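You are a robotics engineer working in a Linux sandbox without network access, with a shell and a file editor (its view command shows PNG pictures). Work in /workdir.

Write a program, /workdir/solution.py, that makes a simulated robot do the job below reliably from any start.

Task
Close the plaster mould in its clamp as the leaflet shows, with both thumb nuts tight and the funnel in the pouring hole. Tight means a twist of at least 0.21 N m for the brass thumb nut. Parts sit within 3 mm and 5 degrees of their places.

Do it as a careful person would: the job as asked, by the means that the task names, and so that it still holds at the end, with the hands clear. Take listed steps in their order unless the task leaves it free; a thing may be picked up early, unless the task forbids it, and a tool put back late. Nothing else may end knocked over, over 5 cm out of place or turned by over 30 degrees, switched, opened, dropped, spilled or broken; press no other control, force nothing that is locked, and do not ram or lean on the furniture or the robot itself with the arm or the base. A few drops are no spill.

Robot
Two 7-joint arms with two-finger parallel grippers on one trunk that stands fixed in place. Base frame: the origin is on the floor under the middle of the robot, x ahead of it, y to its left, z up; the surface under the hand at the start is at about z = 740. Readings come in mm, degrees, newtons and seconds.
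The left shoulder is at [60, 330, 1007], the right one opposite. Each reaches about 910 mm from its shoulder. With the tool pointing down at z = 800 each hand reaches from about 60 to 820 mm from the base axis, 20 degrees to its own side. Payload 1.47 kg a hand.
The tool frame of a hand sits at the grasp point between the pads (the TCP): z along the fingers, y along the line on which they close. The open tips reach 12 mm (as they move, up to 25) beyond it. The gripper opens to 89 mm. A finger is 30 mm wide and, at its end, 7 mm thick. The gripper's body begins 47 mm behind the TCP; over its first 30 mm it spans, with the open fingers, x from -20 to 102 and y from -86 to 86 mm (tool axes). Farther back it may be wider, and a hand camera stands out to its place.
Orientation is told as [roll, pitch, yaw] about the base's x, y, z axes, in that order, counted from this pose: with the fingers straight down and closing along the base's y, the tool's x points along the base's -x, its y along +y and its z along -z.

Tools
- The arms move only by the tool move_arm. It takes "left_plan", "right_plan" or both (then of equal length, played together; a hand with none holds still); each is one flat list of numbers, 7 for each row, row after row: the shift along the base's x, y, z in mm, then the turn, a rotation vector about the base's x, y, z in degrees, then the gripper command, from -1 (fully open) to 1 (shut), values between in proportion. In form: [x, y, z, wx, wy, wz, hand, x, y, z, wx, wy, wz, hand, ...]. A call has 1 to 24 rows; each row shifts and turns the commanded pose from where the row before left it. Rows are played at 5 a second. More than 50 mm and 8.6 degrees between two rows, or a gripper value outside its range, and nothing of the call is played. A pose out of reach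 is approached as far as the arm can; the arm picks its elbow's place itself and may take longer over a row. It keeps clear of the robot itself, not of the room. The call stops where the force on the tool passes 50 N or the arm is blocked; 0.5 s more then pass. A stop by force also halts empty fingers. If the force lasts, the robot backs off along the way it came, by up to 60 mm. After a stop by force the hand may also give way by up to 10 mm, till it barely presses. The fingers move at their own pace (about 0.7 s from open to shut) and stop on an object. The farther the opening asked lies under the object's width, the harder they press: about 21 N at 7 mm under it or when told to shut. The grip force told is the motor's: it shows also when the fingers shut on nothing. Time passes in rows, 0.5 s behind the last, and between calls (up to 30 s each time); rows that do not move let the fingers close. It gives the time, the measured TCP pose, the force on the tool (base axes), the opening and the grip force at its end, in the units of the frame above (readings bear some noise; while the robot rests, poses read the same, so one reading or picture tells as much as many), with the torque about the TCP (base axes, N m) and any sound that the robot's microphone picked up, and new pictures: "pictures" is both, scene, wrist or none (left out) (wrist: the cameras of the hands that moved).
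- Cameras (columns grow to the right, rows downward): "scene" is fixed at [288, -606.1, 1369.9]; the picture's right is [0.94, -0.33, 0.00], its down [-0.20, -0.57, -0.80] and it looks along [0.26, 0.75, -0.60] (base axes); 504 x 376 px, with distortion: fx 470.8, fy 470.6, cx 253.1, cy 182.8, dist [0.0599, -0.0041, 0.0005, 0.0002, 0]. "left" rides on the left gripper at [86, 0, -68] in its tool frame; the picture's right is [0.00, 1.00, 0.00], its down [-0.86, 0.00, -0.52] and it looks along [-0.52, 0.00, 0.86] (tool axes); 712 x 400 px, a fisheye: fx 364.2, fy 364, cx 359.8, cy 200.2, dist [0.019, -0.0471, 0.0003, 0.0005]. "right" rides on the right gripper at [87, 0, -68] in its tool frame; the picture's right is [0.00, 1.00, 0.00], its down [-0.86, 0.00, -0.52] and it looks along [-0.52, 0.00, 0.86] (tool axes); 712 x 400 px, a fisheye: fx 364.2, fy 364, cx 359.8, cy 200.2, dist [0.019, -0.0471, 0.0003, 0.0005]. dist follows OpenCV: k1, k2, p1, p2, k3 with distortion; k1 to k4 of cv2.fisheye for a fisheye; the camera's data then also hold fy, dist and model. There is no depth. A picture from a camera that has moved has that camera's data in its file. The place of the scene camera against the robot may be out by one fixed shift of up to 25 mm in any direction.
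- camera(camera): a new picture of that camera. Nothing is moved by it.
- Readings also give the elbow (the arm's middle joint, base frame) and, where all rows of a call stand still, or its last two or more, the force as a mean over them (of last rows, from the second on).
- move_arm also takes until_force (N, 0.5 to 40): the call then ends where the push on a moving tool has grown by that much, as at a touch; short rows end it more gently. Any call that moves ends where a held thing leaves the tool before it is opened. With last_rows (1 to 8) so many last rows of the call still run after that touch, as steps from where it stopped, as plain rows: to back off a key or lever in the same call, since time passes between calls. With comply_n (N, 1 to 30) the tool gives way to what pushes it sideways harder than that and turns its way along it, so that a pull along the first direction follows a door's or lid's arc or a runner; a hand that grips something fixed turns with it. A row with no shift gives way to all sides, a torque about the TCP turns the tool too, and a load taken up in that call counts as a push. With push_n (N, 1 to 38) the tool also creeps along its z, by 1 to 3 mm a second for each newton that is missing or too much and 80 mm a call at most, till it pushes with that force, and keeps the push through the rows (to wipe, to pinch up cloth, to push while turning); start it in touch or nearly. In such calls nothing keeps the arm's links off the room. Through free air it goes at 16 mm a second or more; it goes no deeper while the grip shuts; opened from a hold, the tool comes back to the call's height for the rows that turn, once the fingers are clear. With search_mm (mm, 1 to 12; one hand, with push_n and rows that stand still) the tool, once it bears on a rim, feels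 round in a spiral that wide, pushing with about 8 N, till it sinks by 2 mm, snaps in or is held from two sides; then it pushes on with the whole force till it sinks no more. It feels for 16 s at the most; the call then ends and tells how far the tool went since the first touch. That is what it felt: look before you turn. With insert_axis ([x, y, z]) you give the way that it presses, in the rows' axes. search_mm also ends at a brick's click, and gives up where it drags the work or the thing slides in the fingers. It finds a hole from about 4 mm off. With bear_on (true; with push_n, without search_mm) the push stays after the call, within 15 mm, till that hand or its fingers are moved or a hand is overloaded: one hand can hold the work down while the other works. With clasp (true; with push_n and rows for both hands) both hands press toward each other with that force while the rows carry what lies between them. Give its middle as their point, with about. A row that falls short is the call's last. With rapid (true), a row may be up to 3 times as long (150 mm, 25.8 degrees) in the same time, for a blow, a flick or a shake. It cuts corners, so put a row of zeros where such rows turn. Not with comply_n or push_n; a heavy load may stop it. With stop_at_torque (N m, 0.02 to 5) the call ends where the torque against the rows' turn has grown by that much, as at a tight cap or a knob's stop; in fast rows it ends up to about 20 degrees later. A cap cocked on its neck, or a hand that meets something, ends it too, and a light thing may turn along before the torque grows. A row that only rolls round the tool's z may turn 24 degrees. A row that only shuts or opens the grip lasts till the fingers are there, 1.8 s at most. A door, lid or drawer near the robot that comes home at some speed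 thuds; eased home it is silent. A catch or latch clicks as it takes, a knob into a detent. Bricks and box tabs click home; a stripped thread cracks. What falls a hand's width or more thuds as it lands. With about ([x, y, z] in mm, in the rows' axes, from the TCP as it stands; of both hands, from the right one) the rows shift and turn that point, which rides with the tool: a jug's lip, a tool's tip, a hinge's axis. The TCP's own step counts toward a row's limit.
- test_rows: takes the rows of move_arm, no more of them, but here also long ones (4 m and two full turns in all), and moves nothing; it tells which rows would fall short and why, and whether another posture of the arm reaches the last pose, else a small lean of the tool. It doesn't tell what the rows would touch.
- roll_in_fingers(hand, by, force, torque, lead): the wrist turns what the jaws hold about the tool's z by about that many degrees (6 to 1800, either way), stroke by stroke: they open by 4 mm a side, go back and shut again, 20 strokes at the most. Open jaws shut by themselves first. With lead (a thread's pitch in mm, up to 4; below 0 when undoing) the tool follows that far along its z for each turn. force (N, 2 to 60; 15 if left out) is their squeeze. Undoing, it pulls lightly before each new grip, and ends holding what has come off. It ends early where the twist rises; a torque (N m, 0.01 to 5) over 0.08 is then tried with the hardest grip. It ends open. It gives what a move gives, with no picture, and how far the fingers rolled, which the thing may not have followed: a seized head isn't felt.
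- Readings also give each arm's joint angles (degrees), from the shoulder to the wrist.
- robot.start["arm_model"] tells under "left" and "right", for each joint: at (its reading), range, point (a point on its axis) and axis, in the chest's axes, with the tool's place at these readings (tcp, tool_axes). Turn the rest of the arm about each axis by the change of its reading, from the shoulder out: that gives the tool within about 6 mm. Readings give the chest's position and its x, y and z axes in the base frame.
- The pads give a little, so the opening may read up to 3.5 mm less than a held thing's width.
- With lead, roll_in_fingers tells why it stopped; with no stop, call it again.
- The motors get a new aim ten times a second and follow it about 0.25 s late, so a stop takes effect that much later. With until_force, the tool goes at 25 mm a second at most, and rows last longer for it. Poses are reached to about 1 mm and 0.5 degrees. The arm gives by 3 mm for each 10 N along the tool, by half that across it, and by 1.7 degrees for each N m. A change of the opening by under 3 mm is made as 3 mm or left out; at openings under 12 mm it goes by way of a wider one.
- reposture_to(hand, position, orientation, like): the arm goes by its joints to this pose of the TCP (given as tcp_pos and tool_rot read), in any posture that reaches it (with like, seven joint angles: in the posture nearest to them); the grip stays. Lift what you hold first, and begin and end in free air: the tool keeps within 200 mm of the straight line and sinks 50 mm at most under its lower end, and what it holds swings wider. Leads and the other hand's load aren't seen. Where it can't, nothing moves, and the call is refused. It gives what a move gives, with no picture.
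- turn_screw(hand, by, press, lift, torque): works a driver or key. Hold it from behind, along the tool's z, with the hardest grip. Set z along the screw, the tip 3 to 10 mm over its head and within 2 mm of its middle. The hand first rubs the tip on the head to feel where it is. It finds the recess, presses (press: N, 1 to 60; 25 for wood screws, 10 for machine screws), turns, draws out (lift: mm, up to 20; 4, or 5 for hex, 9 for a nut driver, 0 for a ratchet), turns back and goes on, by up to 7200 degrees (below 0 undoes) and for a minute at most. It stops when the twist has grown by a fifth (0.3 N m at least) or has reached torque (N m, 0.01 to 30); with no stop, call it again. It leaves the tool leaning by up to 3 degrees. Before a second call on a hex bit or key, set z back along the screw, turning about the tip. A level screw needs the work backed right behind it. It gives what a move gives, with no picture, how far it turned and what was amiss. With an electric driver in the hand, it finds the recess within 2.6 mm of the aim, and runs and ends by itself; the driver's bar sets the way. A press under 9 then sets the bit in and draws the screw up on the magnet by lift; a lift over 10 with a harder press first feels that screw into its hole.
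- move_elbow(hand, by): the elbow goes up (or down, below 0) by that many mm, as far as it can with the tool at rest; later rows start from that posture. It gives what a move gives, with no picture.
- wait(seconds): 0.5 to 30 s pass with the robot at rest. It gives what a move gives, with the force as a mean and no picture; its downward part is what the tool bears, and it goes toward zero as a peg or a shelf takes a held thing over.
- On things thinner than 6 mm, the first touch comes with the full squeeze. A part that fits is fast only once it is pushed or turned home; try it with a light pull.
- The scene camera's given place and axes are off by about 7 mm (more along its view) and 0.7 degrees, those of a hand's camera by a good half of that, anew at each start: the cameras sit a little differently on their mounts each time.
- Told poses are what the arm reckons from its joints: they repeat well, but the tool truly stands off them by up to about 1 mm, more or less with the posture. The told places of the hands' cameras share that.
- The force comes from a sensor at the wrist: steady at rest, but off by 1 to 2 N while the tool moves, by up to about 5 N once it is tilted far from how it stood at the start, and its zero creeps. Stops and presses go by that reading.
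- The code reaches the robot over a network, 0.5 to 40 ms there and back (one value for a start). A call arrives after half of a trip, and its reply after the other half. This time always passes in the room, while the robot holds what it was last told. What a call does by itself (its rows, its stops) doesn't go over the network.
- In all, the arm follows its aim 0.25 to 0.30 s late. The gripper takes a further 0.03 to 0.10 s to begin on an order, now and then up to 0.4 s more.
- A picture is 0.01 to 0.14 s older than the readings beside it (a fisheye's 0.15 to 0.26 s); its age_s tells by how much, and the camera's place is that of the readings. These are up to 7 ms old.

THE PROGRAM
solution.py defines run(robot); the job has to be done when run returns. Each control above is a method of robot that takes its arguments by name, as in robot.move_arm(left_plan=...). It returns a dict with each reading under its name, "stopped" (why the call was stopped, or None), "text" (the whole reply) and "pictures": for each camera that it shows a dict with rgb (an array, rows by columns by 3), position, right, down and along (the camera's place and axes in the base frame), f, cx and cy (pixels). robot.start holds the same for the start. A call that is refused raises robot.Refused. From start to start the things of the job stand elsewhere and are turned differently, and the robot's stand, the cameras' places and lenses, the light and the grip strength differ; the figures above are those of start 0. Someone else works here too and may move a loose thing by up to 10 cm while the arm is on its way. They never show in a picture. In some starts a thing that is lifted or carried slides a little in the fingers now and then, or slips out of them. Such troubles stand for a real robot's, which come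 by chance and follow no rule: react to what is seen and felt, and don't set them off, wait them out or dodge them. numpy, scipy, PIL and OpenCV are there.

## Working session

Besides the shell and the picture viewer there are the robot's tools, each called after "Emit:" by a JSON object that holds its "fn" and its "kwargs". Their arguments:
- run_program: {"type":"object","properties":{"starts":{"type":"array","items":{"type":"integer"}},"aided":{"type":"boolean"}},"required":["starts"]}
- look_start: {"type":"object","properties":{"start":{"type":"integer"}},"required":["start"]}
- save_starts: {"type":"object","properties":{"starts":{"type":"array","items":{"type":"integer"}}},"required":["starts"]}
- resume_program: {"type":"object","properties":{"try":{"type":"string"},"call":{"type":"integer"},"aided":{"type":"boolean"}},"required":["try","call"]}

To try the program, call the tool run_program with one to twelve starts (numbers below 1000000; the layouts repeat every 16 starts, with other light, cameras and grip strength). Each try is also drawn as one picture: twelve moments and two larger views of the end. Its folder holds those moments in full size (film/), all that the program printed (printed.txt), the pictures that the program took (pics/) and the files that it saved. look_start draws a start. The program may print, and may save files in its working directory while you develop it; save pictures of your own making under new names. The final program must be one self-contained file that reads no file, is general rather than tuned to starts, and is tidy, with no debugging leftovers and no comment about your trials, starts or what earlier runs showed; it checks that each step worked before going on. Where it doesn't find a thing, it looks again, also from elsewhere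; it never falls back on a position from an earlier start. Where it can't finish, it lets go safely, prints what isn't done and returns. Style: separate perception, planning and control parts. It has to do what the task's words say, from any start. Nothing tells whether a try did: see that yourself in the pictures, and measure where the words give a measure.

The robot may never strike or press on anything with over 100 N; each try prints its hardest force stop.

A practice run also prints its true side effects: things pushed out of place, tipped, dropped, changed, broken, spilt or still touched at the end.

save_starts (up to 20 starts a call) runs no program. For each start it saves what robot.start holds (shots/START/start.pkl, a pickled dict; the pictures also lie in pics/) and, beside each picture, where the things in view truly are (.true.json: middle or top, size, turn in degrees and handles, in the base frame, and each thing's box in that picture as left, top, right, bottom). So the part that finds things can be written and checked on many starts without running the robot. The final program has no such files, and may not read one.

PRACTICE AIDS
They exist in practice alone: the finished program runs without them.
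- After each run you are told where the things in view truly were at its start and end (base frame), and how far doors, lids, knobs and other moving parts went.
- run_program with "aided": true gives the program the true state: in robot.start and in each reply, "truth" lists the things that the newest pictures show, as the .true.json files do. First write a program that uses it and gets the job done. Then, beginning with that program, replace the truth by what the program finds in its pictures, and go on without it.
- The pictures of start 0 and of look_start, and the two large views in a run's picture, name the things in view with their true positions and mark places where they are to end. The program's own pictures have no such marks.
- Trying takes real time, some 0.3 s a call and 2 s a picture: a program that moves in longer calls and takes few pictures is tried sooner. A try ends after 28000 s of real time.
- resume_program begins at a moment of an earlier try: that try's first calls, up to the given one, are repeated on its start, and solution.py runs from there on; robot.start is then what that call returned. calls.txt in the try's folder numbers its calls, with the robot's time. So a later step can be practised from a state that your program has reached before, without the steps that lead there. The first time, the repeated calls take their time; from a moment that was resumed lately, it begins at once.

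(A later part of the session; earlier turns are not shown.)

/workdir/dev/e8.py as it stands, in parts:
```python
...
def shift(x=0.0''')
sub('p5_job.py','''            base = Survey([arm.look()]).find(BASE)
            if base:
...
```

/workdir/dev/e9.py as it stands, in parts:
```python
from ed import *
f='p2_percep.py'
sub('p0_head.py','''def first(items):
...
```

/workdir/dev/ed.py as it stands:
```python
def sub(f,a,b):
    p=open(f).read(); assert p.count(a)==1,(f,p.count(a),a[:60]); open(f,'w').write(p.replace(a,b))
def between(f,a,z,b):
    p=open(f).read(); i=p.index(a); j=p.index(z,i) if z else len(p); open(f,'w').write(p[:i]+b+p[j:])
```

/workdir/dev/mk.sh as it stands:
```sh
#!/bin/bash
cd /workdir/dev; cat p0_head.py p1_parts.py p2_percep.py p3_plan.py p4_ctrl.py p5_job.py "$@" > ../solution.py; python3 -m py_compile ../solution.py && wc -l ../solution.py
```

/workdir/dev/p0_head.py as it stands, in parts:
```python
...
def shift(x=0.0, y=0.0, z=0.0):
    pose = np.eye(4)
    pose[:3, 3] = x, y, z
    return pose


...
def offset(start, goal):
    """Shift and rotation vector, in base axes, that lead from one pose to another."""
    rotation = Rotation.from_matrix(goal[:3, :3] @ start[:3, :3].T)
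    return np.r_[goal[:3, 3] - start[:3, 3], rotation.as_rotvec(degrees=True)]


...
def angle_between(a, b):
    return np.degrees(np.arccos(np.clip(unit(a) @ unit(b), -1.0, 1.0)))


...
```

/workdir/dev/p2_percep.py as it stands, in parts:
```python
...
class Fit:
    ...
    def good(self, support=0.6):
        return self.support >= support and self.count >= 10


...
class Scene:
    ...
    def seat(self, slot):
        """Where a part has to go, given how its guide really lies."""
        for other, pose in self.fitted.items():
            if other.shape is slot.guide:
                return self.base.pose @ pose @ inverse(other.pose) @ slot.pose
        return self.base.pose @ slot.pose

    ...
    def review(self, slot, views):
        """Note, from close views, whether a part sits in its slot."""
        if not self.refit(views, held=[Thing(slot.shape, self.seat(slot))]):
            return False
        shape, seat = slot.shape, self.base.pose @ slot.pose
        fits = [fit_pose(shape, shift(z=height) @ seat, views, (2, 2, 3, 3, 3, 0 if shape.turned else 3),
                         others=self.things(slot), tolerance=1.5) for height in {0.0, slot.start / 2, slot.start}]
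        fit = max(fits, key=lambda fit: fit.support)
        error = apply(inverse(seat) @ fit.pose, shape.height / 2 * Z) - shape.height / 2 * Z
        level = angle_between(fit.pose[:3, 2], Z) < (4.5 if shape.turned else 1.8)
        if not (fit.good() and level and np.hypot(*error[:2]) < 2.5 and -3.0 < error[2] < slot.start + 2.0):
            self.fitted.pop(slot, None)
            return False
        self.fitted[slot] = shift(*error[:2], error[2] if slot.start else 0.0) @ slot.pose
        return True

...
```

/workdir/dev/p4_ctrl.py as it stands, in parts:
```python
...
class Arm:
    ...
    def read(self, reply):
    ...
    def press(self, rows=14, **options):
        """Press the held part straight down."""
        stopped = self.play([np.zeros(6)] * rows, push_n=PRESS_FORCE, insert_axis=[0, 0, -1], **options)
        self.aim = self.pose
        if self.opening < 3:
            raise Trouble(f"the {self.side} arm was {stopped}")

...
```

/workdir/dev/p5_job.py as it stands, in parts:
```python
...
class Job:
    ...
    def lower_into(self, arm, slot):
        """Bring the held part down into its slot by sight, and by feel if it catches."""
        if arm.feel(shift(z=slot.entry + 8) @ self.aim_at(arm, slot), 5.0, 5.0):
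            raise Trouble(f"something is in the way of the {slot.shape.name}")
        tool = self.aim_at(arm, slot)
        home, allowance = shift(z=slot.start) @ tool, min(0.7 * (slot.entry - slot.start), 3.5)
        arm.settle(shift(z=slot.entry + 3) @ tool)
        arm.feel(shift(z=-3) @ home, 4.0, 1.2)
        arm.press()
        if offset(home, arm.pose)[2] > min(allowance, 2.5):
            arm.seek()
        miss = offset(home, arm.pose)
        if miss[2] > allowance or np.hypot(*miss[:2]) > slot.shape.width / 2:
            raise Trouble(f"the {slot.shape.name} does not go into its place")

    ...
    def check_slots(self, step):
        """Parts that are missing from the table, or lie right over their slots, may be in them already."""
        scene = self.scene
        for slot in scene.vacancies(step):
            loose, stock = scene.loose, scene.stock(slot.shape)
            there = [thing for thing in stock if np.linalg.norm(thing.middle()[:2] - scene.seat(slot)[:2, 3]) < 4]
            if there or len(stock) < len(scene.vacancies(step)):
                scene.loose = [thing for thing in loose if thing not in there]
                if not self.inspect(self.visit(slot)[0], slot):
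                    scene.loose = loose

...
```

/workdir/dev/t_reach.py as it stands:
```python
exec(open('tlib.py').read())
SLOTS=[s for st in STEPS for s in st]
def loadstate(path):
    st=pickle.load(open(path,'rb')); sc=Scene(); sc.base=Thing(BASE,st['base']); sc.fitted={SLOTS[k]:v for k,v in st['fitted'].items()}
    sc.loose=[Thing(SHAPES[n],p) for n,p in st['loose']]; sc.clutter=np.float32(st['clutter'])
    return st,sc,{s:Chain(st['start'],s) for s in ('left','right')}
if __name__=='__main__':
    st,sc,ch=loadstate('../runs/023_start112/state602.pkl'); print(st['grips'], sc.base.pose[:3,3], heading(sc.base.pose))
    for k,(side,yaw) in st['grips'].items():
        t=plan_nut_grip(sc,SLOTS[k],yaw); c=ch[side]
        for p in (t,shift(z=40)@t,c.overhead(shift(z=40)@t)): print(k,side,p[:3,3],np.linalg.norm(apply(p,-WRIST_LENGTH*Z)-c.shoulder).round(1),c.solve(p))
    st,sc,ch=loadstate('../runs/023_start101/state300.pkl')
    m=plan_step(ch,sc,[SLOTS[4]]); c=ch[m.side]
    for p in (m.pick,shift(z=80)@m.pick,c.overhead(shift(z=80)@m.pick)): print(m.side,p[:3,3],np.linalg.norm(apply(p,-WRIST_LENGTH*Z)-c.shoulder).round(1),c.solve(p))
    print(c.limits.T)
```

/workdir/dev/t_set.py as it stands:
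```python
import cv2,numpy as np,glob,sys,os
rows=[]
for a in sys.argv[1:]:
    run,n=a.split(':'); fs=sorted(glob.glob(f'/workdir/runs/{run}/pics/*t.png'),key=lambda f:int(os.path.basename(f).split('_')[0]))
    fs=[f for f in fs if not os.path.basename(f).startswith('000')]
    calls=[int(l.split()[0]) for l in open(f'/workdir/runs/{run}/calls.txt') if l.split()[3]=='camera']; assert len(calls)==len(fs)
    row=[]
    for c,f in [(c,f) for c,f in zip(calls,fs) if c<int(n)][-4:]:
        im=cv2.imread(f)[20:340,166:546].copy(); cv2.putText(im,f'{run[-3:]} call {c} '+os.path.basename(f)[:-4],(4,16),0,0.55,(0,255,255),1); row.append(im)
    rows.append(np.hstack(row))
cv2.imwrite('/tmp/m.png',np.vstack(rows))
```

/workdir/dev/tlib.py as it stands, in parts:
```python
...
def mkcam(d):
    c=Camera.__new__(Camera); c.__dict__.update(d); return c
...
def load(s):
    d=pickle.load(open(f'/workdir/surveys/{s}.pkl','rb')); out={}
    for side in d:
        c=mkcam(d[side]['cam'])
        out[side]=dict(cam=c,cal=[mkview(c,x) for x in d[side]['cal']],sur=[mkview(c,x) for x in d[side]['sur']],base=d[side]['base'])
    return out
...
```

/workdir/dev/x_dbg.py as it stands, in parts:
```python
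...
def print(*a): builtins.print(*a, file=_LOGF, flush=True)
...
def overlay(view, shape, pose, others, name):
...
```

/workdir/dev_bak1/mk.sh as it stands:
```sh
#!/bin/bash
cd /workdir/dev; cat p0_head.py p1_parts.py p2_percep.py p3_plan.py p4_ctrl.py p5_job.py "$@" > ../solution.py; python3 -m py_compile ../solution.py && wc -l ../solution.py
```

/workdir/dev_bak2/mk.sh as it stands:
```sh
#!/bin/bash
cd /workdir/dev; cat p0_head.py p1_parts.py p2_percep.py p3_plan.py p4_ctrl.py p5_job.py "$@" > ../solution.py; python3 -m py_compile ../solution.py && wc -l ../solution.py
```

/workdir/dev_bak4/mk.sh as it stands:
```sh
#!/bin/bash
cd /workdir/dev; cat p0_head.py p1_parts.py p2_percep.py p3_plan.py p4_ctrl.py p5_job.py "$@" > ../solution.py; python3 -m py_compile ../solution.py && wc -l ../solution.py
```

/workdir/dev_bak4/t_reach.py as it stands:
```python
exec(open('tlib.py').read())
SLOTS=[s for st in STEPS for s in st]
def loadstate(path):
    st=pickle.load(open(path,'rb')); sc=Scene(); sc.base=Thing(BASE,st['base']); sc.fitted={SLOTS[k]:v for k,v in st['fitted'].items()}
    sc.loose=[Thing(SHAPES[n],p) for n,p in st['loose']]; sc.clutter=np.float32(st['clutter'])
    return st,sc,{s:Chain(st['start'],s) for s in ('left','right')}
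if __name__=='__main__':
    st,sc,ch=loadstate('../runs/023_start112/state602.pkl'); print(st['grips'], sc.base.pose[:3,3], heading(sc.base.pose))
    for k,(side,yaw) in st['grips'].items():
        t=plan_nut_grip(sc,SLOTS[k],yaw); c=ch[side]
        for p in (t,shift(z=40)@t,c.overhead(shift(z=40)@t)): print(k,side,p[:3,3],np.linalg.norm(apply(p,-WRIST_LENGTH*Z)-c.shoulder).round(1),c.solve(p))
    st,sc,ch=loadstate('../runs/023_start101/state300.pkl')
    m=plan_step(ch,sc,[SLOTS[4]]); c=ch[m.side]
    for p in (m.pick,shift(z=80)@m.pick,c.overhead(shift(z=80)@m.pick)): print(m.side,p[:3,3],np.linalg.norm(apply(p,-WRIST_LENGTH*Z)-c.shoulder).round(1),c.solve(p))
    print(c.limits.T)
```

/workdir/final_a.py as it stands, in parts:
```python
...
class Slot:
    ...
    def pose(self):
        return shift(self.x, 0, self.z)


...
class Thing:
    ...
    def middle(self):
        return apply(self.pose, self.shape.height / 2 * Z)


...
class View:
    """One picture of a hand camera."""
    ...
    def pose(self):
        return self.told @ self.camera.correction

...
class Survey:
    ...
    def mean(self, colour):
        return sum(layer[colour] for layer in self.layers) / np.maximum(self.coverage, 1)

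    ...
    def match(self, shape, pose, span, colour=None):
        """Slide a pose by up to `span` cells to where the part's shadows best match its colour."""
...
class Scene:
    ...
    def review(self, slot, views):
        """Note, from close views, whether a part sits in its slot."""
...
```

Emit:
{"fn": "run_program", "kwargs": {"starts": [164,165,167,172,173,174,175,181]}}

```text
start 164: the program ran to its end; ended at 928 s after 493 calls; force stops 0; side effects: none; picture: runs/034_start164/film.png
truly, at the start (base frame, mm): mould clamp base middle [525.0, -67.0, 774.0], turned -102.0 degrees; blue mould half middle [729.0, 88.0, 749.0], turned -109.0 degrees; pink mould half middle [588.0, -245.0, 749.0], turned 57.0 degrees; clamp bar middle [699.0, -205.0, 745.0], turned -69.0 degrees; brass guide pin middle [722.0, 245.0, 754.0], turned 170.0 degrees; brass guide pin middle [700.0, 281.0, 754.0], turned 12.0 degrees; small yellow funnel middle [415.0, 105.0, 760.0], turned 86.0 degrees; brass thumb nut middle [507.0, 218.0, 747.0], turned 18.0 degrees; brass thumb nut middle [653.0, -68.0, 747.0], turned 52.0 degrees; pin holder middle [635.0, 155.0, 750.0], turned -90.0 degrees; short upright panel middle [532.0, -515.0, 778.0], turned -90.0 degrees; short upright panel middle [574.0, -515.0, 778.0], turned -90.0 degrees
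truly, at the end (base frame, mm): mould clamp base middle [525.0, -67.0, 774.0], turned -102.0 degrees; blue mould half middle [525.0, -67.0, 761.0], turned -102.0 degrees; pink mould half middle [526.0, -67.0, 779.0], turned -102.0 degrees; clamp bar middle [526.0, -67.0, 793.0], turned -102.0 degrees; small yellow funnel middle [526.0, -67.0, 803.0], turned 59.0 degrees; brass thumb nut middle [512.0, -129.0, 805.0], turned -9.0 degrees; brass thumb nut middle [538.0, -4.0, 805.0], turned -20.0 degrees; short upright panel middle [532.0, -515.0, 778.0], turned -90.0 degrees; short upright panel middle [574.0, -515.0, 778.0], turned -90.0 degrees; short upright panel middle [616.0, -515.0, 778.0], turned -90.0 degrees; panel holder middle [595.0, -515.0, 748.0], turned -90.0 degrees; long back panel middle [658.0, -515.0, 778.0], turned -90.0 degrees
survey True missing [] | blue:l c3 | pin:l | pin:l | pink:r | !! the pink half is not between the fingers | survey True missing [] | pink:r | bar:r | nut:r | scr1090 | scr900 | nut:l | scr1080 | scr900 | scr246/0.3 | scr169/0.3 | scr21/0.3 | scr1/0.3 | funnel:l

start 165: the program ran to its end; ended at 942 s after 479 calls; force stops 0; side effects: none; picture: runs/034_start165/film.png
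truly, at the start (base frame, mm): mould clamp base middle [619.0, -11.0, 774.0], turned -60.0 degrees; blue mould half middle [395.0, 80.0, 749.0], turned -142.0 degrees; pink mould half middle [550.0, -239.0, 749.0], turned 39.0 degrees; clamp bar middle [769.0, -290.0, 745.0], turned 144.0 degrees; brass guide pin middle [608.0, 110.0, 754.0], turned 128.0 degrees; brass guide pin middle [771.0, -70.0, 754.0], turned 45.0 degrees; small yellow funnel middle [531.0, 220.0, 754.0], turned -151.0 degrees; brass thumb nut middle [674.0, 230.0, 747.0], turned -151.0 degrees; brass thumb nut middle [762.0, 48.0, 747.0], turned 59.0 degrees; pin holder middle [589.0, 248.0, 750.0], turned -83.0 degrees
truly, at the end (base frame, mm): mould clamp base middle [619.0, -11.0, 774.0], turned -60.0 degrees; blue mould half middle [620.0, -11.0, 761.0], turned 120.0 degrees; pink mould half middle [620.0, -11.0, 779.0], turned -60.0 degrees; clamp bar middle [619.0, -11.0, 793.0], turned -60.0 degrees; small yellow funnel middle [620.0, -11.0, 803.0], turned -90.0 degrees; brass thumb nut middle [587.0, 44.0, 805.0], turned 129.0 degrees; brass thumb nut middle [651.0, -67.0, 805.0], turned 20.0 degrees; short upright panel middle [582.0, -465.0, 778.0], turned -90.0 degrees; short upright panel middle [624.0, -465.0, 778.0], turned -90.0 degrees; pin holder middle [589.0, 248.0, 750.0], turned -83.0 degrees; short upright panel middle [666.0, -465.0, 778.0], turned -90.0 degrees; panel holder middle [645.0, -465.0, 748.0], turned -90.0 degrees
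survey True missing [] | blue:l | slid [-0.1 -0.   5.7  0.  -0.3 -0.1] s0.91 | pin:l | pin:r c4 t10/10 | pink:r | bar:r | nut:l | scr1080 | scr900 | nut:l c18 t10/10 STAGE[504.  96.] up1.0 | nut:r | scr1080 | scr900 | scr205/0.3 | scr145/0.3 | scr0/0.3 | scr29/0.3 | funnel:l c9 t10/52 | seek [ -2.4  -2.5 -15. ]

start 167: the program ran to its end; ended at 1306 s after 660 calls; force stops 0; side effects: none; picture: runs/034_start167/film.png
truly, at the start (base frame, mm): mould clamp base middle [575.0, 40.0, 774.0], turned -90.0 degrees; blue mould half middle [713.0, 298.0, 749.0], turned -108.0 degrees; pink mould half middle [594.0, -144.0, 749.0], turned 148.0 degrees; clamp bar middle [425.0, 97.0, 745.0], turned -105.0 degrees; brass guide pin middle [579.0, 156.0, 754.0], turned 152.0 degrees; brass guide pin middle [718.0, 217.0, 754.0], turned 116.0 degrees; small yellow funnel middle [636.0, 157.0, 760.0], turned 165.0 degrees; brass thumb nut middle [547.0, 235.0, 747.0], turned -37.0 degrees; brass thumb nut middle [692.0, 41.0, 747.0], turned 91.0 degrees; pin holder middle [635.0, 255.0, 750.0], turned -90.0 degrees; short upright panel middle [532.0, -415.0, 778.0], turned -90.0 degrees; short upright panel middle [574.0, -415.0, 778.0], turned -90.0 degrees; short upright panel middle [616.0, -415.0, 778.0], turned -90.0 degrees; panel holder middle [595.0, -415.0, 748.0], turned -90.0 degrees; long back panel middle [658.0, -415.0, 778.0], turned -90.0 degrees
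truly, at the end (base frame, mm): mould clamp base middle [575.0, 41.0, 774.0], turned -90.0 degrees; blue mould half middle [575.0, 41.0, 761.0], turned 90.0 degrees; pink mould half middle [576.0, 42.0, 779.0], turned -90.0 degrees; clamp bar middle [576.0, 41.0, 793.0], turned -90.0 degrees; small yellow funnel middle [576.0, 41.0, 803.0], turned 145.0 degrees; brass thumb nut middle [575.0, 105.0, 805.0], turned -110.0 degrees; brass thumb nut middle [575.0, -23.0, 805.0], turned -58.0 degrees; short upright panel middle [532.0, -415.0, 778.0], turned -90.0 degrees; short upright panel middle [574.0, -415.0, 778.0], turned -90.0 degrees; short upright panel middle [616.0, -415.0, 778.0], turned -90.0 degrees; panel holder middle [595.0, -415.0, 748.0], turned -90.0 degrees; long back panel middle [658.0, -415.0, 778.0], turned -90.0 degrees
survey True missing [] | blue:l | pin:l | pin:l | pink:r | slid [-0.6  0.1  6.9 -0.  -0.2 -0.1] s0.99 | bar:l | nut:l | scr1080 | scr900 | nut:l | !! the left arm was stopped in row 6 (left hand): the held thing left the tool; the commanded pose is now the measured one | survey True missing [] | nut:l c71 t20/20 STAGE[480.  24.] up0.0 16s | nut:l c34 t56/34 STAGE[480.  96.] up1.0 | nut:l | !! the thumb nut is not between the fingers | survey True missing [] | nut:l | scr1030 | scr910 | scr76 | scr222/0.3 | scr147/0.3 | scr537 | scr21/0.3 | scr479/0.3 | scr22/0.3 | scr10/0.3 | funnel:l

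start 172: the program ran to its end; ended at 936 s after 490 calls; force stops 0; side effects: none; picture: runs/034_start172/film.png
truly, at the start (base frame, mm): mould clamp base middle [501.0, 16.0, 774.0], turned 9.0 degrees; blue mould half middle [415.0, 152.0, 749.0], turned -116.0 degrees; pink mould half middle [583.0, -173.0, 749.0], turned -166.0 degrees; clamp bar middle [678.0, -234.0, 745.0], turned -90.0 degrees; brass guide pin middle [704.0, 330.0, 754.0], turned 136.0 degrees; brass guide pin middle [641.0, 322.0, 754.0], turned 8.0 degrees; small yellow funnel middle [707.0, 90.0, 760.0], turned -11.0 degrees; brass thumb nut middle [389.0, -86.0, 747.0], turned 119.0 degrees; brass thumb nut middle [632.0, -5.0, 747.0], turned -157.0 degrees; pin holder middle [635.0, 205.0, 750.0], turned -90.0 degrees; short upright panel middle [532.0, -465.0, 778.0], turned -90.0 degrees; short upright panel middle [574.0, -465.0, 778.0], turned -90.0 degrees
truly, at the end (base frame, mm): mould clamp base middle [501.0, 17.0, 774.0], turned 9.0 degrees; blue mould half middle [501.0, 17.0, 761.0], turned 9.0 degrees; pink mould half middle [501.0, 17.0, 779.0], turned 9.0 degrees; clamp bar middle [502.0, 16.0, 793.0], turned 9.0 degrees; small yellow funnel middle [501.0, 16.0, 803.0], turned -2.0 degrees; brass thumb nut middle [564.0, 27.0, 805.0], turned 75.0 degrees; brass thumb nut middle [437.0, 6.0, 805.0], turned -159.0 degrees; short upright panel middle [532.0, -465.0, 778.0], turned -90.0 degrees; short upright panel middle [574.0, -465.0, 778.0], turned -90.0 degrees; short upright panel middle [616.0, -465.0, 778.0], turned -90.0 degrees; panel holder middle [595.0, -465.0, 748.0], turned -90.0 degrees; long back panel middle [658.0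, -465.0, 778.0], turned -90.0 degrees
survey True missing [] | blue:l | pin:l | pin:l | pink:r | !! a finger met something beside the pink half | survey True missing [] | pink:r | bar:r | nut:l | scr1070 | scr930 | nut:r | scr1080 | scr900 | scr220/0.3 | scr172/0.3 | scr1/0.3 | scr10/0.3 | funnel:l

start 173: the program ran to its end; ended at 921 s after 468 calls; force stops 0; side effects: none; picture: runs/034_start173/film.png
truly, at the start (base frame, mm): mould clamp base middle [628.0, -90.0, 774.0], turned 94.0 degrees; blue mould half middle [723.0, 87.0, 749.0], turned -114.0 degrees; pink mould half middle [437.0, -301.0, 749.0], turned -37.0 degrees; clamp bar middle [487.0, -5.0, 745.0], turned -72.0 degrees; brass guide pin middle [647.0, 270.0, 754.0], turned 82.0 degrees; brass guide pin middle [562.0, 42.0, 754.0], turned 7.0 degrees; small yellow funnel middle [568.0, -259.0, 760.0], turned -3.0 degrees; brass thumb nut middle [569.0, 61.0, 747.0], turned -169.0 degrees; brass thumb nut middle [689.0, 294.0, 747.0], turned 45.0 degrees; pin holder middle [635.0, 155.0, 750.0], turned -90.0 degrees; short upright panel middle [532.0, -515.0, 778.0], turned -90.0 degrees
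truly, at the end (base frame, mm): mould clamp base middle [628.0, -90.0, 774.0], turned 94.0 degrees; blue mould half middle [629.0, -91.0, 761.0], turned 94.0 degrees; pink mould half middle [629.0, -91.0, 779.0], turned 95.0 degrees; clamp bar middle [628.0, -90.0, 793.0], turned -86.0 degrees; small yellow funnel middle [628.0, -90.0, 803.0], turned -14.0 degrees; brass thumb nut middle [623.0, -26.0, 805.0], turned 138.0 degrees; brass thumb nut middle [633.0, -154.0, 805.0], turned 1.0 degrees; short upright panel middle [532.0, -515.0, 778.0], turned -90.0 degrees; short upright panel middle [574.0, -515.0, 778.0], turned -90.0 degrees; short upright panel middle [616.0, -515.0, 778.0], turned -90.0 degrees; panel holder middle [595.0, -515.0, 748.0], turned -90.0 degrees; long back panel middle [658.0, -515.0, 778.0], turned -90.0 degrees
survey True missing [] | blue:l c2 | pin:l | pin:r c4 t10/10 | slid [-0.4  0.   2.1 -0.  -0.  -0. ] s0.76 | pink:r | bar:r | nut:l | scr1080 | scr900 | nut:l c15 STAGE[528.  48.] up1.0 | nut:r | scr1090 | scr900 | scr244/0.3 | scr145/0.3 | scr1/0.3 | scr182/0.3 | funnel:r | seek [-1.9 -1.5 -4.8]

start 174: the program ran to its end; ended at 1086 s after 571 calls; force stops 0; side effects: none; picture: runs/034_start174/film.png
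truly, at the start (base frame, mm): mould clamp base middle [613.0, -26.0, 774.0], turned -91.0 degrees; blue mould half middle [492.0, 167.0, 749.0], turned 169.0 degrees; pink mould half middle [522.0, -174.0, 749.0], turned 13.0 degrees; clamp bar middle [661.0, -248.0, 745.0], turned 120.0 degrees; brass guide pin middle [566.0, 218.0, 754.0], turned -55.0 degrees; brass guide pin middle [732.0, 174.0, 754.0], turned 124.0 degrees; small yellow funnel middle [496.0, 55.0, 760.0], turned -174.0 degrees; brass thumb nut middle [695.0, -113.0, 747.0], turned 177.0 degrees; brass thumb nut middle [737.0, 65.0, 747.0], turned 27.0 degrees; pin holder middle [635.0, 155.0, 750.0], turned -90.0 degrees; fresh square cast middle [810.0, 350.0, 746.0], turned 178.0 degrees
truly, at the end (base frame, mm): mould clamp base middle [613.0, -25.0, 774.0], turned -91.0 degrees; blue mould half middle [613.0, -26.0, 761.0], turned 89.0 degrees; pink mould half middle [614.0, -26.0, 779.0], turned 89.0 degrees; clamp bar middle [614.0, -26.0, 793.0], turned -91.0 degrees; small yellow funnel middle [614.0, -27.0, 803.0], turned 170.0 degrees; brass thumb nut middle [612.0, -89.0, 805.0], turned -167.0 degrees; brass thumb nut middle [614.0, 39.0, 805.0], turned -9.0 degrees; short upright panel middle [532.0, -515.0, 778.0], turned -90.0 degrees; short upright panel middle [574.0, -515.0, 778.0], turned -90.0 degrees; short upright panel middle [616.0, -515.0, 778.0], turned -90.0 degrees; panel holder middle [595.0, -515.0, 748.0], turned -90.0 degrees; long back panel middle [658.0, -515.0, 778.0], turned -90.0 degrees
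survey True missing [] | blue:l | pin:l | pin:l | seek [-0.6  0.5 -9.9] | pink:r | bar:r | nut:r | scr1090 | scr900 | nut:l c20 t10/10 STAGE[480. 120.] up1.0 | nut:l | scr1070 | scr900 | scr233/0.3 | scr182/0.3 | scr1/0.3 | scr1/0.3 | funnel:l | !! the funnel does not sit in its place | survey True missing [] | funnel:r c9 t20/42 | !! the funnel is not where it was | survey True missing []

start 175: the program ran to its end; ended at 1013 s after 543 calls; force stops 0; side effects: none; picture: runs/034_start175/film.png
truly, at the start (base frame, mm): mould clamp base middle [478.0, -46.0, 774.0], turned 67.0 degrees; blue mould half middle [770.0, 182.0, 749.0], turned 70.0 degrees; pink mould half middle [735.0, -346.0, 749.0], turned -39.0 degrees; clamp bar middle [685.0, -214.0, 745.0], turned 176.0 degrees; brass guide pin middle [743.0, 273.0, 754.0], turned 35.0 degrees; brass guide pin middle [624.0, 254.0, 754.0], turned -48.0 degrees; small yellow funnel middle [614.0, 24.0, 760.0], turned 159.0 degrees; brass thumb nut middle [653.0, 362.0, 747.0], turned -1.0 degrees; brass thumb nut middle [560.0, -234.0, 747.0], turned 42.0 degrees; pin holder middle [685.0, 155.0, 750.0], turned -90.0 degrees
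truly, at the end (base frame, mm): mould clamp base middle [477.0, -46.0, 774.0], turned 67.0 degrees; blue mould half middle [477.0, -46.0, 761.0], turned -113.0 degrees; pink mould half middle [477.0, -45.0, 779.0], turned 68.0 degrees; clamp bar middle [477.0, -45.0, 793.0], turned -113.0 degrees; small yellow funnel middle [478.0, -45.0, 803.0], turned 165.0 degrees; brass thumb nut middle [502.0, 13.0, 805.0], turned -96.0 degrees; brass thumb nut middle [452.0, -105.0, 805.0], turned 52.0 degrees; short upright panel middle [582.0, -515.0, 778.0], turned -90.0 degrees; short upright panel middle [624.0, -515.0, 778.0], turned -90.0 degrees; short upright panel middle [666.0, -515.0, 778.0], turned -90.0 degrees
survey True missing [] | blue:l c5 t4/0 | pin:l | pin:l | !! the left arm was stopped in row 10 (left hand): the held thing left the tool; the commanded pose is now the measured one | survey True missing [] | pin:l c28 t56/34 STAGE[528.  72.] up1.0 | pin:r | pink:r | bar:r | slid [-0.9 -0.   1.  -0.  -0.7  0. ] s0.90 | nut:l | scr1090 | scr900 | nut:r | scr1060 | scr900 | scr216/0.3 | scr231/0.3 | scr43/0.3 | scr1/0.3 | funnel:r

start 181: the program ran to its end; ended at 1012 s after 516 calls; force stops 0; side effects: none; picture: runs/034_start181/film.png
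truly, at the start (base frame, mm): mould clamp base middle [619.0, -11.0, 774.0], turned -60.0 degrees; blue mould half middle [395.0, 80.0, 749.0], turned -142.0 degrees; pink mould half middle [550.0, -240.0, 749.0], turned 39.0 degrees; clamp bar middle [769.0, -291.0, 745.0], turned 144.0 degrees; brass guide pin middle [608.0, 110.0, 754.0], turned 128.0 degrees; brass guide pin middle [771.0, -70.0, 754.0], turned 45.0 degrees; small yellow funnel middle [531.0, 220.0, 754.0], turned -151.0 degrees; brass thumb nut middle [674.0, 229.0, 747.0], turned -151.0 degrees; brass thumb nut middle [762.0, 47.0, 747.0], turned 59.0 degrees; pin holder middle [589.0, 248.0, 750.0], turned -83.0 degrees
truly, at the end (base frame, mm): mould clamp base middle [619.0, -12.0, 774.0], turned -60.0 degrees; blue mould half middle [619.0, -12.0, 761.0], turned 120.0 degrees; pink mould half middle [620.0, -12.0, 779.0], turned -59.0 degrees; clamp bar middle [619.0, -12.0, 793.0], turned -59.0 degrees; small yellow funnel middle [619.0, -11.0, 803.0], turned -90.0 degrees; brass thumb nut middle [587.0, 44.0, 805.0], turned 137.0 degrees; brass thumb nut middle [651.0, -67.0, 805.0], turned 4.0 degrees; short upright panel middle [582.0, -465.0, 778.0], turned -90.0 degrees; short upright panel middle [624.0, -465.0, 778.0], turned -90.0 degrees; pin holder middle [589.0, 248.0, 750.0], turned -83.0 degrees; short upright panel middle [666.0, -465.0, 778.0], turned -90.0 degrees; panel holder middle [645.0, -465.0, 748.0], turned -90.0 degrees
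survey True missing [] | blue:l | pin:l | pin:r c4 t10/10 | pink:r | bar:r | nut:l | scr1080 | scr900 | nut:l c18 t10/10 STAGE[504.  96.] up1.0 | nut:r | scr1080 | scr900 | scr245/0.3 | scr84/0.22 | scr37/0.3 | scr34/0.3 | scr44/0.3 | scr1/0.3 | funnel:l c9 t10/52
```

```bash
cd /workdir/runs; grep -n "funnel:l" -A75 034_start174/log.txt | grep -v "^[0-9]*-      " | cut -c1-170; grep -n "scr76" -A60 034_start167/log.txt | grep "scr\|nut rest" | cut -c1-170
```

```text
230:[433] funnel:l
231-   [440] f119_funnel rest d=[ 0.17 -0.79  0.    0.    0.    0.  ] s=0.98 n=127
232-   settle (0.6 0.4 -0.1 0.3)
233-   feel False [ 0.57  0.22 -0.02  0.14  0.04 -0.3 ] [-0.5, 0.7, 0.1]
234-   [444] f120_funnel rest d=[0.63 0.03 0.83 0.   0.   0.  ] s=0.98 n=132
235-   [444] f121_funnel rest d=[0.43 0.   0.75 0.   0.   0.  ] s=0.97 n=257
236-   settle 
237-   [447] f122_funnel hand d=[-0.06 -0.05  0.02  0.05 -0.11 -0.01] s=1.00 n=124
238-   [451] f123_funnel hand d=[ 0.01  0.01 -0.02  0.   -0.02  0.01] s=1.00 n=124
239-   [451] f124_base rest d=[-1.46 -1.55  0.69 -0.   -0.   -0.33] s=1.00 n=121
240-   [451] f125_bar rest d=[ 0.46 -1.51  0.    0.   -0.    0.05] s=0.83 n=79
241-   feel False [-0.01 -0.07 -0.1   0.    0.2  -0.02] [-0.4, 1.1, -0.2]
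242-   [454] f126_funnel hand d=[ 0.   -0.01  0.    0.   -0.01  0.01] s=0.98 n=122
243-   [454] f127_base rest d=[-0.08 -0.24  0.48  0.   -0.   -0.03] s=1.00 n=125
244-   [454] f128_bar rest d=[ 0.09  0.18  0.    0.   -0.    0.11] s=0.64 n=45
245-   settle (0.2 0.3 -0.1 0.2)
246-   feel True [ 0.39  0.17  3.42 -0.06  0.28 -0.03] [-0.4, 0.3, 0.5]
247-   press [ 0.7  -0.7  -0.1  -0.07 -0.21  0.  ] [-2.4, 2.1, 7.9] None
248-   [465] f129_base rest d=[-0.17  0.07 -0.68  0.    0.    0.06] s=0.99 n=303
249-   [465] f130_funnel rest d=[ 1.92 -1.63  0.62 -0.13  1.02 -0.  ] s=0.99 n=256
250-[465] !! the funnel does not sit in its place
251-Setback: the funnel does not sit in its place.
252-   [510] f131_base rest d=[ 1.37  2.58  1.78 -0.    0.    0.25] s=0.93 n=586
253-[510] survey True missing []
256-STATE 510
257-[510] funnel:r c9 t20/42
258-   [514] f132_funnel rest d=[-1.41 -2.59  0.   -0.   -0.    1.9 ] s=0.22 n=34
259-[514] !! the funnel is not where it was
260-Setback: the funnel is not where it was.
261-   [559] f133_base rest d=[ 0.47 -0.19 -0.29  0.   -0.    0.03] s=0.94 n=605
262-[559] survey True missing []
265-STATE 559
266-   [568] f134_base rest d=[ 0.32 -0.57 -1.48 -0.    0.   -0.03] s=0.97 n=333
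267-   [568] f135_funnel rest d=[ 1.73 -0.65  0.97 -1.01  0.28  0.  ] s=0.97 n=250
268-The mould is closed, clamped and has its funnel.
213:[493] scr76
215-   [500] f097_nut rest d=[ 0.77  0.1  -1.68  1.   -1.27 -0.  ] s=0.87 n=230
216-   [500] f098_nut rest d=[ 0.54  0.08 -4.92  0.82 -1.08 -0.  ] s=0.87 n=230
217-   [500] f099_nut rest d=[ 0.79  0.01  0.82  0.15  0.15 -0.  ] s=0.32 n=86
220-   [504] f101_nut rest d=[-0.33  0.42 -0.5   0.27  0.47 -0.  ] s=1.00 n=134
221-   [504] f102_nut rest d=[-0.22  0.36 -3.9   0.23  0.39  0.  ] s=1.00 n=134
222-   [504] f103_nut rest d=[-0.09  0.3  -7.29  0.09  0.31  0.  ] s=1.00 n=135
226-[509] scr222/0.3
228-   [516] f105_nut rest d=[ 0.07 -0.15  0.57  0.07  0.22  0.  ] s=1.00 n=266
229-   [516] f106_nut rest d=[ 0.19 -0.21 -2.84  0.07  0.1   0.  ] s=0.99 n=265
230-   [516] f107_nut rest d=[ 0.29 -0.26 -6.25  0.07  0.    0.  ] s=0.99 n=265
233-   [523] f109_nut rest d=[-0.67 -0.45 -0.71 -0.95  0.49  0.  ] s=0.94 n=128
234-   [523] f110_nut rest d=[-0.52 -0.35 -4.04 -0.85  0.4   0.  ] s=0.94 n=128
235-   [523] f111_nut rest d=[-0.33 -0.21 -7.3  -0.72  0.3  -0.  ] s=0.93 n=127
239-[526] scr147/0.3
241-   [533] f113_nut rest d=[ 0.11  0.16  0.37  0.31 -0.09 -0.  ] s=0.88 n=233
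242-   [533] f114_nut rest d=[ 0.16 -0.08 -2.89  0.09 -0.11 -0.  ] s=0.86 n=229
243-   [533] f115_nut rest d=[ 0.2   0.19  3.09 -0.94  1.33 -0.  ] s=0.36 n=98
246-   [540] f117_nut rest d=[-0.17  0.27 -1.02 -0.3   0.41 -0.  ] s=0.96 n=129
247-   [540] f118_nut rest d=[ 0.01  0.19 -4.31 -0.33  0.27  0.  ] s=0.96 n=129
248-   [540] f119_nut rest d=[ 0.24  0.09 -7.53 -0.37  0.09 -0.  ] s=0.96 n=130
252-[544] scr537
254-   [551] f121_nut rest d=[-0.42  0.21 -0.55  0.06  0.67  0.  ] s=0.99 n=264
255-   [551] f122_nut rest d=[-0.32  0.16 -3.95  0.05  0.61  0.  ] s=1.00 n=266
256-   [551] f123_nut rest d=[-0.22  0.11 -7.37  0.03  0.53 -0.  ] s=1.00 n=266
259-   [558] f125_nut rest d=[-0.51 -0.33 -0.8  -0.52  0.8  -0.  ] s=0.93 n=126
260-   [558] f126_nut rest d=[-0.3  -0.18 -4.06 -0.38  0.6   0.  ] s=0.93 n=125
261-   [558] f127_nut rest d=[-0.36 -0.23  2.23 -0.18 -0.78  0.  ] s=0.33 n=45
265-[562] scr21/0.3
267-   [569] f129_nut rest d=[-0.49 -0.33 -1.04 -0.92  0.43 -0.  ] s=0.91 n=243
268-   [569] f130_nut rest d=[-0.26 -0.3  -4.3  -0.82  0.21 -0.  ] s=0.92 n=245
269-   [569] f131_nut rest d=[ 0.01 -0.27 -7.5  -0.73 -0.06 -0.  ] s=0.93 n=247
272-   [576] f133_nut rest d=[-0.31  0.31 -1.07 -0.64  0.67  0.  ] s=0.96 n=129
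273-   [576] f134_nut rest d=[-0.06  0.19 -4.27 -0.71  0.42  0.  ] s=0.96 n=129
```

```bash
cd /workdir/dev; sed -n 253,256p ../runs/034_start174/log.txt; sed -n 262,265p ../runs/034_start174/log.txt; cat ../runs/033_start164/pics/268_right.json | head -c 900; echo; cat > t_rev.py <<'E'
__name__='x'
exec(open('t_reach.py').read())
from PIL import Image
def pic(run,name):
    d=json.load(open(f'../runs/{run}/pics/{name}.json')); d['rgb']=np.array(Image.open(f'../runs/{run}/pics/{name}.png').convert('RGB')); return d
_fp=fit_pose
def fit_pose(shape,pose,views,*a,**k):
    f=_fp(shape,pose,views,*a,**k); m=shift(z=shape.height/2); print('  ',shape.name,offset(pose@m,f.pose@m),'%.2f'%f.support,f.count); FITS.append((shape,f,k.get('others',()))); return f
ims=[]
for run,dev,names,side,k,opening in (('033_start164','034_start164',('268_right','271_right'),'right',3,65),('033_start167','034_start167',('543_left','546_left'),'left',7,53)):
    st,sc,ch=loadstate(f'../runs/{dev}/state109.pkl'); a=st['arms'][side]; cam=mkcam(a['cam']); FITS=[]
    views=[View(cam,pic(run,n),opening,a['datum'][2]) for n in names]
    sc.fitted={s:s.pose for s in SLOTS[:k]}; sc.loose=[]
    print(sc.review(SLOTS[k],views)); sh,f,o=FITS[-1]
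    ims+=[cv2.resize(overlay(v,sh,f.pose,o),(380,380)) for v in views]
cv2.imwrite('/tmp/m.png',np.hstack(ims))
E
python3 t_rev.py
```

```text
[510] survey True missing []
       pin holder [633.8 153.9 750.5] yaw 90 up 1.00
       funnel [625.4 -21.9 814.1] yaw -158 up 0.47
STATE 510
[559] survey True missing []
       pin holder [633.6 153.6 750.5] yaw 90 up 1.00
       funnel [614.9 -26.5 804.8] yaw -9 up 1.00
STATE 559
{"position": [542.7, 17.4, 910.2], "right": [0.9788, -0.2046, -0.0062], "down": [-0.1728, -0.842, 0.5111], "along": [-0.1098, -0.4992, -0.8595], "f": 364.2, "cx": 359.8, "cy": 200.2, "fy": 364.0, "dist": [0.019, -0.0471, 0.0003, 0.0005], "model": "fisheye", "age_s": 0.251}
   clamp base [-0.13  0.46 -1.13 -0.    0.   -0.07] 0.92 413
   pink half [ 0.72  0.69 -0.19  0.02  1.54  0.32] 1.00 360
True
   clamp base [ 2.8  -0.42 -0.85 -0.    0.    0.18] 0.94 263
   funnel [ 2.3  -1.33  0.53 -0.18 -0.25 -0.  ] 0.97 249
False
```

```bash
cd /workdir/runs; python3 - <<'E'
import re,glob,numpy as np,collections
R=collections.defaultdict(list)
num=lambda s:np.array(s.split(),float)
for f in glob.glob('0[23][2345]_start*/log.txt'):
    if f[:3] in ('022',): continue
    L=open(f).read().split('\n'); part=None
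    for i,l in enumerate(L):
        m=re.match(r'\[\d+\] (\w+):[lr]',l)
        if m: part=m[1]
        m=re.match(r'\s+press \[(.*?)\]',l); m0=re.match(r'\s+feel (\w+) \[(.*?)\]',L[i-1])
        if m and m0: R[part].append((num(m0[2])[2]-3,*num(m[1])[:3]))
for k,v in R.items():
    v=np.array(v); ok=v[:,0]<1.2
    print(k,len(v),'home',ok.sum(),'feel z',np.percentile(v[ok,0],[0,10,50,90,100]).round(1),'press dz',np.percentile(v[ok,3],[0,10,50,90,100]).round(1),'lateral',np.percentile(np.hypot(v[ok,1],v[ok,2]),[10,50,90,100]).round(1),'mean',v[ok,1:3].mean(0).round(1))
    print('    others (feel z, press dz)',v[~ok][:,[0,3]].round(1).tolist())
E
```

```text
blue 36 home 32 feel z [-0.4 -0.1  0.4  0.7  1. ] press dz [-0.4 -0.3 -0.1 -0.   0. ] lateral [0.2 0.4 0.6 0.7] mean [ 0.3 -0.1]
    others (feel z, press dz) [[1.5, -0.1], [3.0, -3.3], [3.3, -3.1], [1.8, -0.2]]
pin 71 home 40 feel z [-1.2 -1.  -0.2  0.5  1.1] press dz [-0.6 -0.4 -0.2 -0.1  0.1] lateral [0.3 0.6 1.3 1.6] mean [ 0.6 -0.2]
    others (feel z, press dz) [[8.3, -0.5], [9.9, -10.4], [10.1, -10.6], [9.6, -10.5], [9.6, -10.1], [9.8, -10.6], [10.9, -10.6], [9.3, -10.5], [9.0, -9.9], [10.4, -6.6], [9.5, -0.4], [9.2, -10.2], [10.1, -10.9], [9.8, -9.8], [8.4, -10.5], [8.9, -9.8], [10.2, -1.1], [8.9, -0.5], [8.4, -10.1], [9.3, -10.2], [10.2, -10.3], [1.3, -0.2], [9.9, -10.3], [9.6, -0.6], [5.4, -0.8], [10.0, -10.3], [9.7, -10.7], [9.6, -1.8], [10.7, -1.0], [8.9, -9.9], [1.9, -0.3]]
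pink 33 home 28 feel z [-0.4  0.   0.3  0.6  0.6] press dz [-0.8 -0.7 -0.4 -0.1 -0.1] lateral [0.1 0.4 0.6 1.1] mean [0.3 0.2]
    others (feel z, press dz) [[2.8, -0.5], [12.5, -12.9], [15.9, -0.6], [1.3, -1.1], [18.4, -3.5]]
bar 31 home 30 feel z [-0.9 -0.6 -0.2  0.3  0.5] press dz [-1.3 -0.9 -0.5 -0.3 -0.1] lateral [0.2 0.4 0.6 0.9] mean [0.3 0.1]
    others (feel z, press dz) [[3.7, -0.5]]
nut 61 home 57 feel z [-1.1 -0.7  0.2  0.9  1.2] press dz [-2.6 -0.2  0.   0.   0.1] lateral [0.  0.1 0.3 1. ] mean [ 0.1 -0. ]
    others (feel z, press dz) [[1.2, -1.8], [1.3, 0.0], [1.9, -2.2], [1.8, -1.8]]
funnel 29 home 19 feel z [-1.2 -0.4  0.3  0.6  0.8] press dz [-0.8 -0.4 -0.1  0.   0.1] lateral [0.2 0.6 0.8 1. ] mean [ 0.4 -0.2]
    others (feel z, press dz) [[5.0, -0.4], [4.4, -4.0], [1.4, -0.3], [14.4, -0.2], [1.7, -3.3], [3.5, -3.3], [3.1, -3.2], [14.0, -0.1], [6.3, -8.1], [1.3, -0.3]]
```

```bash
cd /workdir/dev; cat > /tmp/e.py <<'E'
exec(open('ed.py').read())
sub('p2_percep.py','''        level = angle_between(fit.pose[:3, 2], Z) < (4.5 if shape.turned else 1.8)
        if not (fit.good() and level and np.hypot(*error[:2]) < 2.5 and -3.0 < error[2] < slot.start + 2.0):
''','''        perched = np.degrees(slot.entry / shape.length)  # the tilt with one end left standing on the guide
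        level = angle_between(fit.pose[:3, 2], Z) < min(0.7 * perched, 4.5)
        if not (fit.good() and level and np.hypot(*error[:2]) < 3.0 and -3.0 < error[2] < slot.start + 2.0):
''')
sub('p5_job.py','''        arm.press()
        if offset''','''        if slot.start or offset(home, arm.pose)[2] > 1.0:
            arm.press()
        if offset''')
sub('p5_job.py','''            there = [thing for thing in stock if np.linalg.norm(thing.middle()[:2] - scene.seat(slot)[:2, 3]) < 4]
''','''            near = 20 if slot.shape.turned else 4
            there = [thing for thing in stock if np.linalg.norm(thing.middle()[:2] - scene.seat(slot)[:2, 3]) < near]
''')
E
python3 /tmp/e.py; grep -n '!!' ../runs/034_start1{72,67,64,75}/log.txt | cut -c1-150; python3 - <<'E'
import re,subprocess
a=[]
for s in (172,167,164):
    for l in open(f'/workdir/runs/034_start{s}/log.txt'):
        m=re.match(r'\[(\d+)\] !! (a finger|the \w+ \w+ is not betw)',l)
        if m:
            calls=[int(x.split()[0]) for x in open(f'/workdir/runs/034_start{s}/calls.txt') if x.split()[3]=='camera']
            n=int(m[1]); n=min(c for c in calls if c>n)+1 if 'finger met' in l else n+1
            a.append(f'034_start{s}:{n}')
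print(a); subprocess.run(['python3','t_set.py',*a])
E
grep -n "finger met" -B5 ../runs/034_start172/log.txt | head; grep "pink half \[" ../runs/034_start172/log.txt
```

```text
../runs/034_start172/log.txt:82:[216] !! a finger met something beside the pink half
../runs/034_start167/log.txt:150:[317] !! the left arm was stopped in row 6 (left hand): the held thing left the tool; the commanded pose is now the m
../runs/034_start167/log.txt:187:[417] !! the thumb nut is not between the fingers
../runs/034_start164/log.txt:83:[216] !! the pink half is not between the fingers
../runs/034_start175/log.txt:65:[192] !! the left arm was stopped in row 10 (left hand): the held thing left the tool; the commanded pose is now the m
['034_start172:223', '034_start167:418', '034_start164:217']
77-STATE 207
78-[207] pink:r
79-   [214] f036_pink rest d=[ 0.81 -0.54  0.14  0.    0.   -0.33] s=1.00 n=180
80-   settle (0.0 0.4 -0.2 0.2)
81-   feel True [ 0.64  0.22 10.15  0.    0.   -0.06] [-0.2, -0.8, 1.2]
82:[216] !! a finger met something beside the pink half
83:Setback: a finger met something beside the pink half.
       pink half [ 582.6 -173.9  749. ] yaw 14 up 1.00
       pink half [ 563.7 -111.4  749. ] yaw 15 up 1.00
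```

View /tmp/m.png

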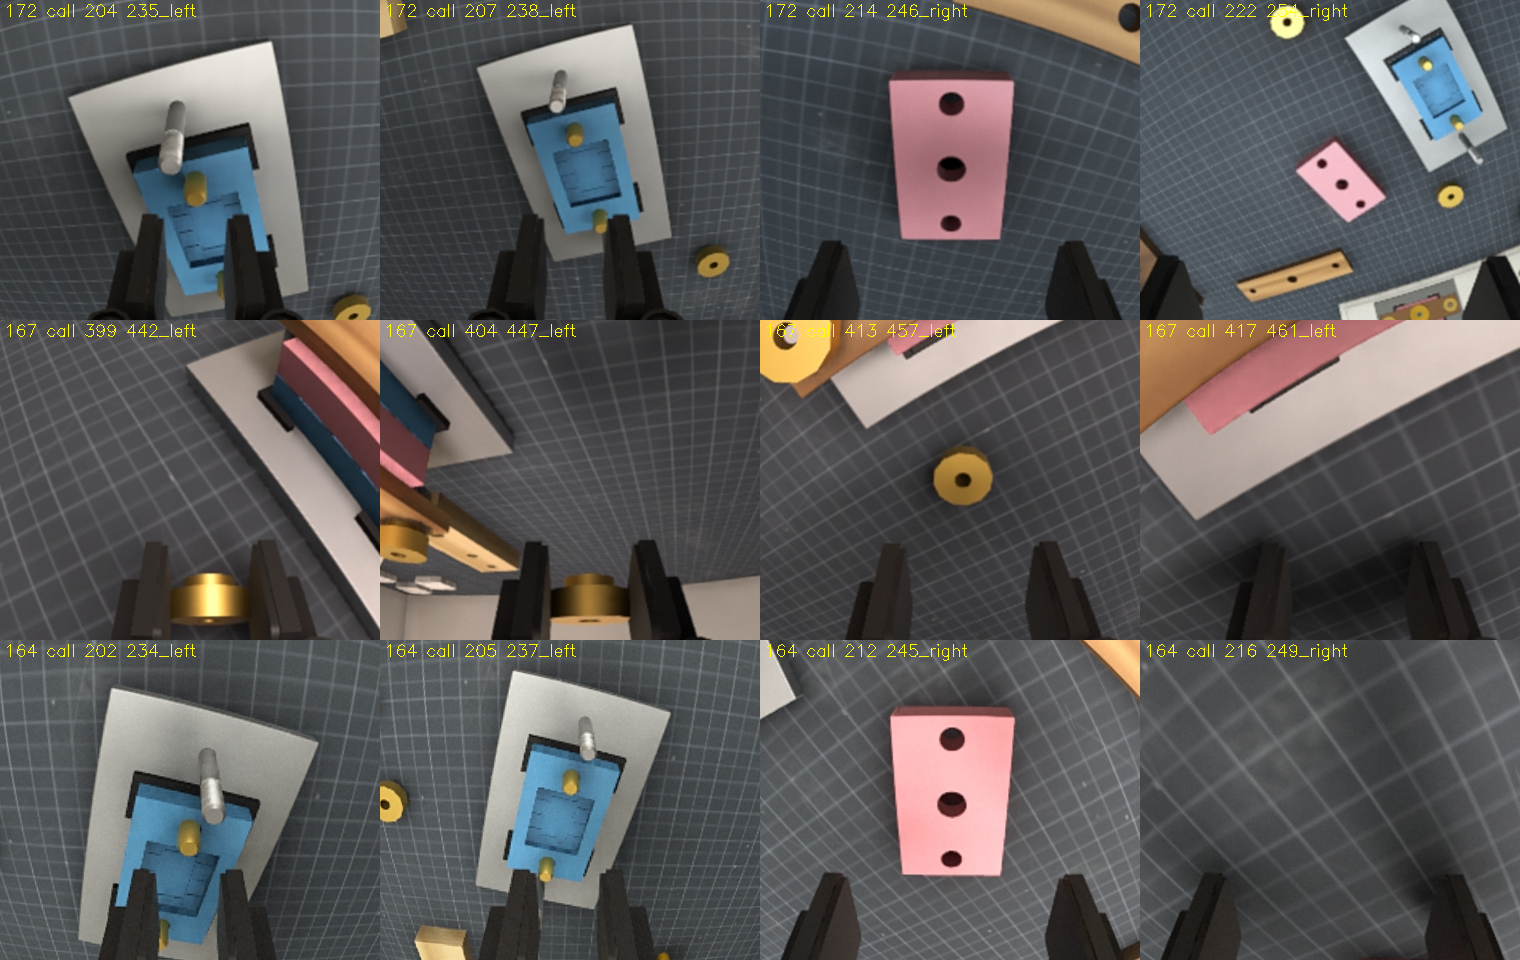

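```bash
cd /workdir/dev; ./mk.sh; awk 'length>120' ../solution.py; md5sum ../solution.py; cp ../solution.py /workdir/final_b.py
```

```text
1870 ../solution.py
afba423ee59ab3b3ec78288f63bd6809  ../solution.py
```

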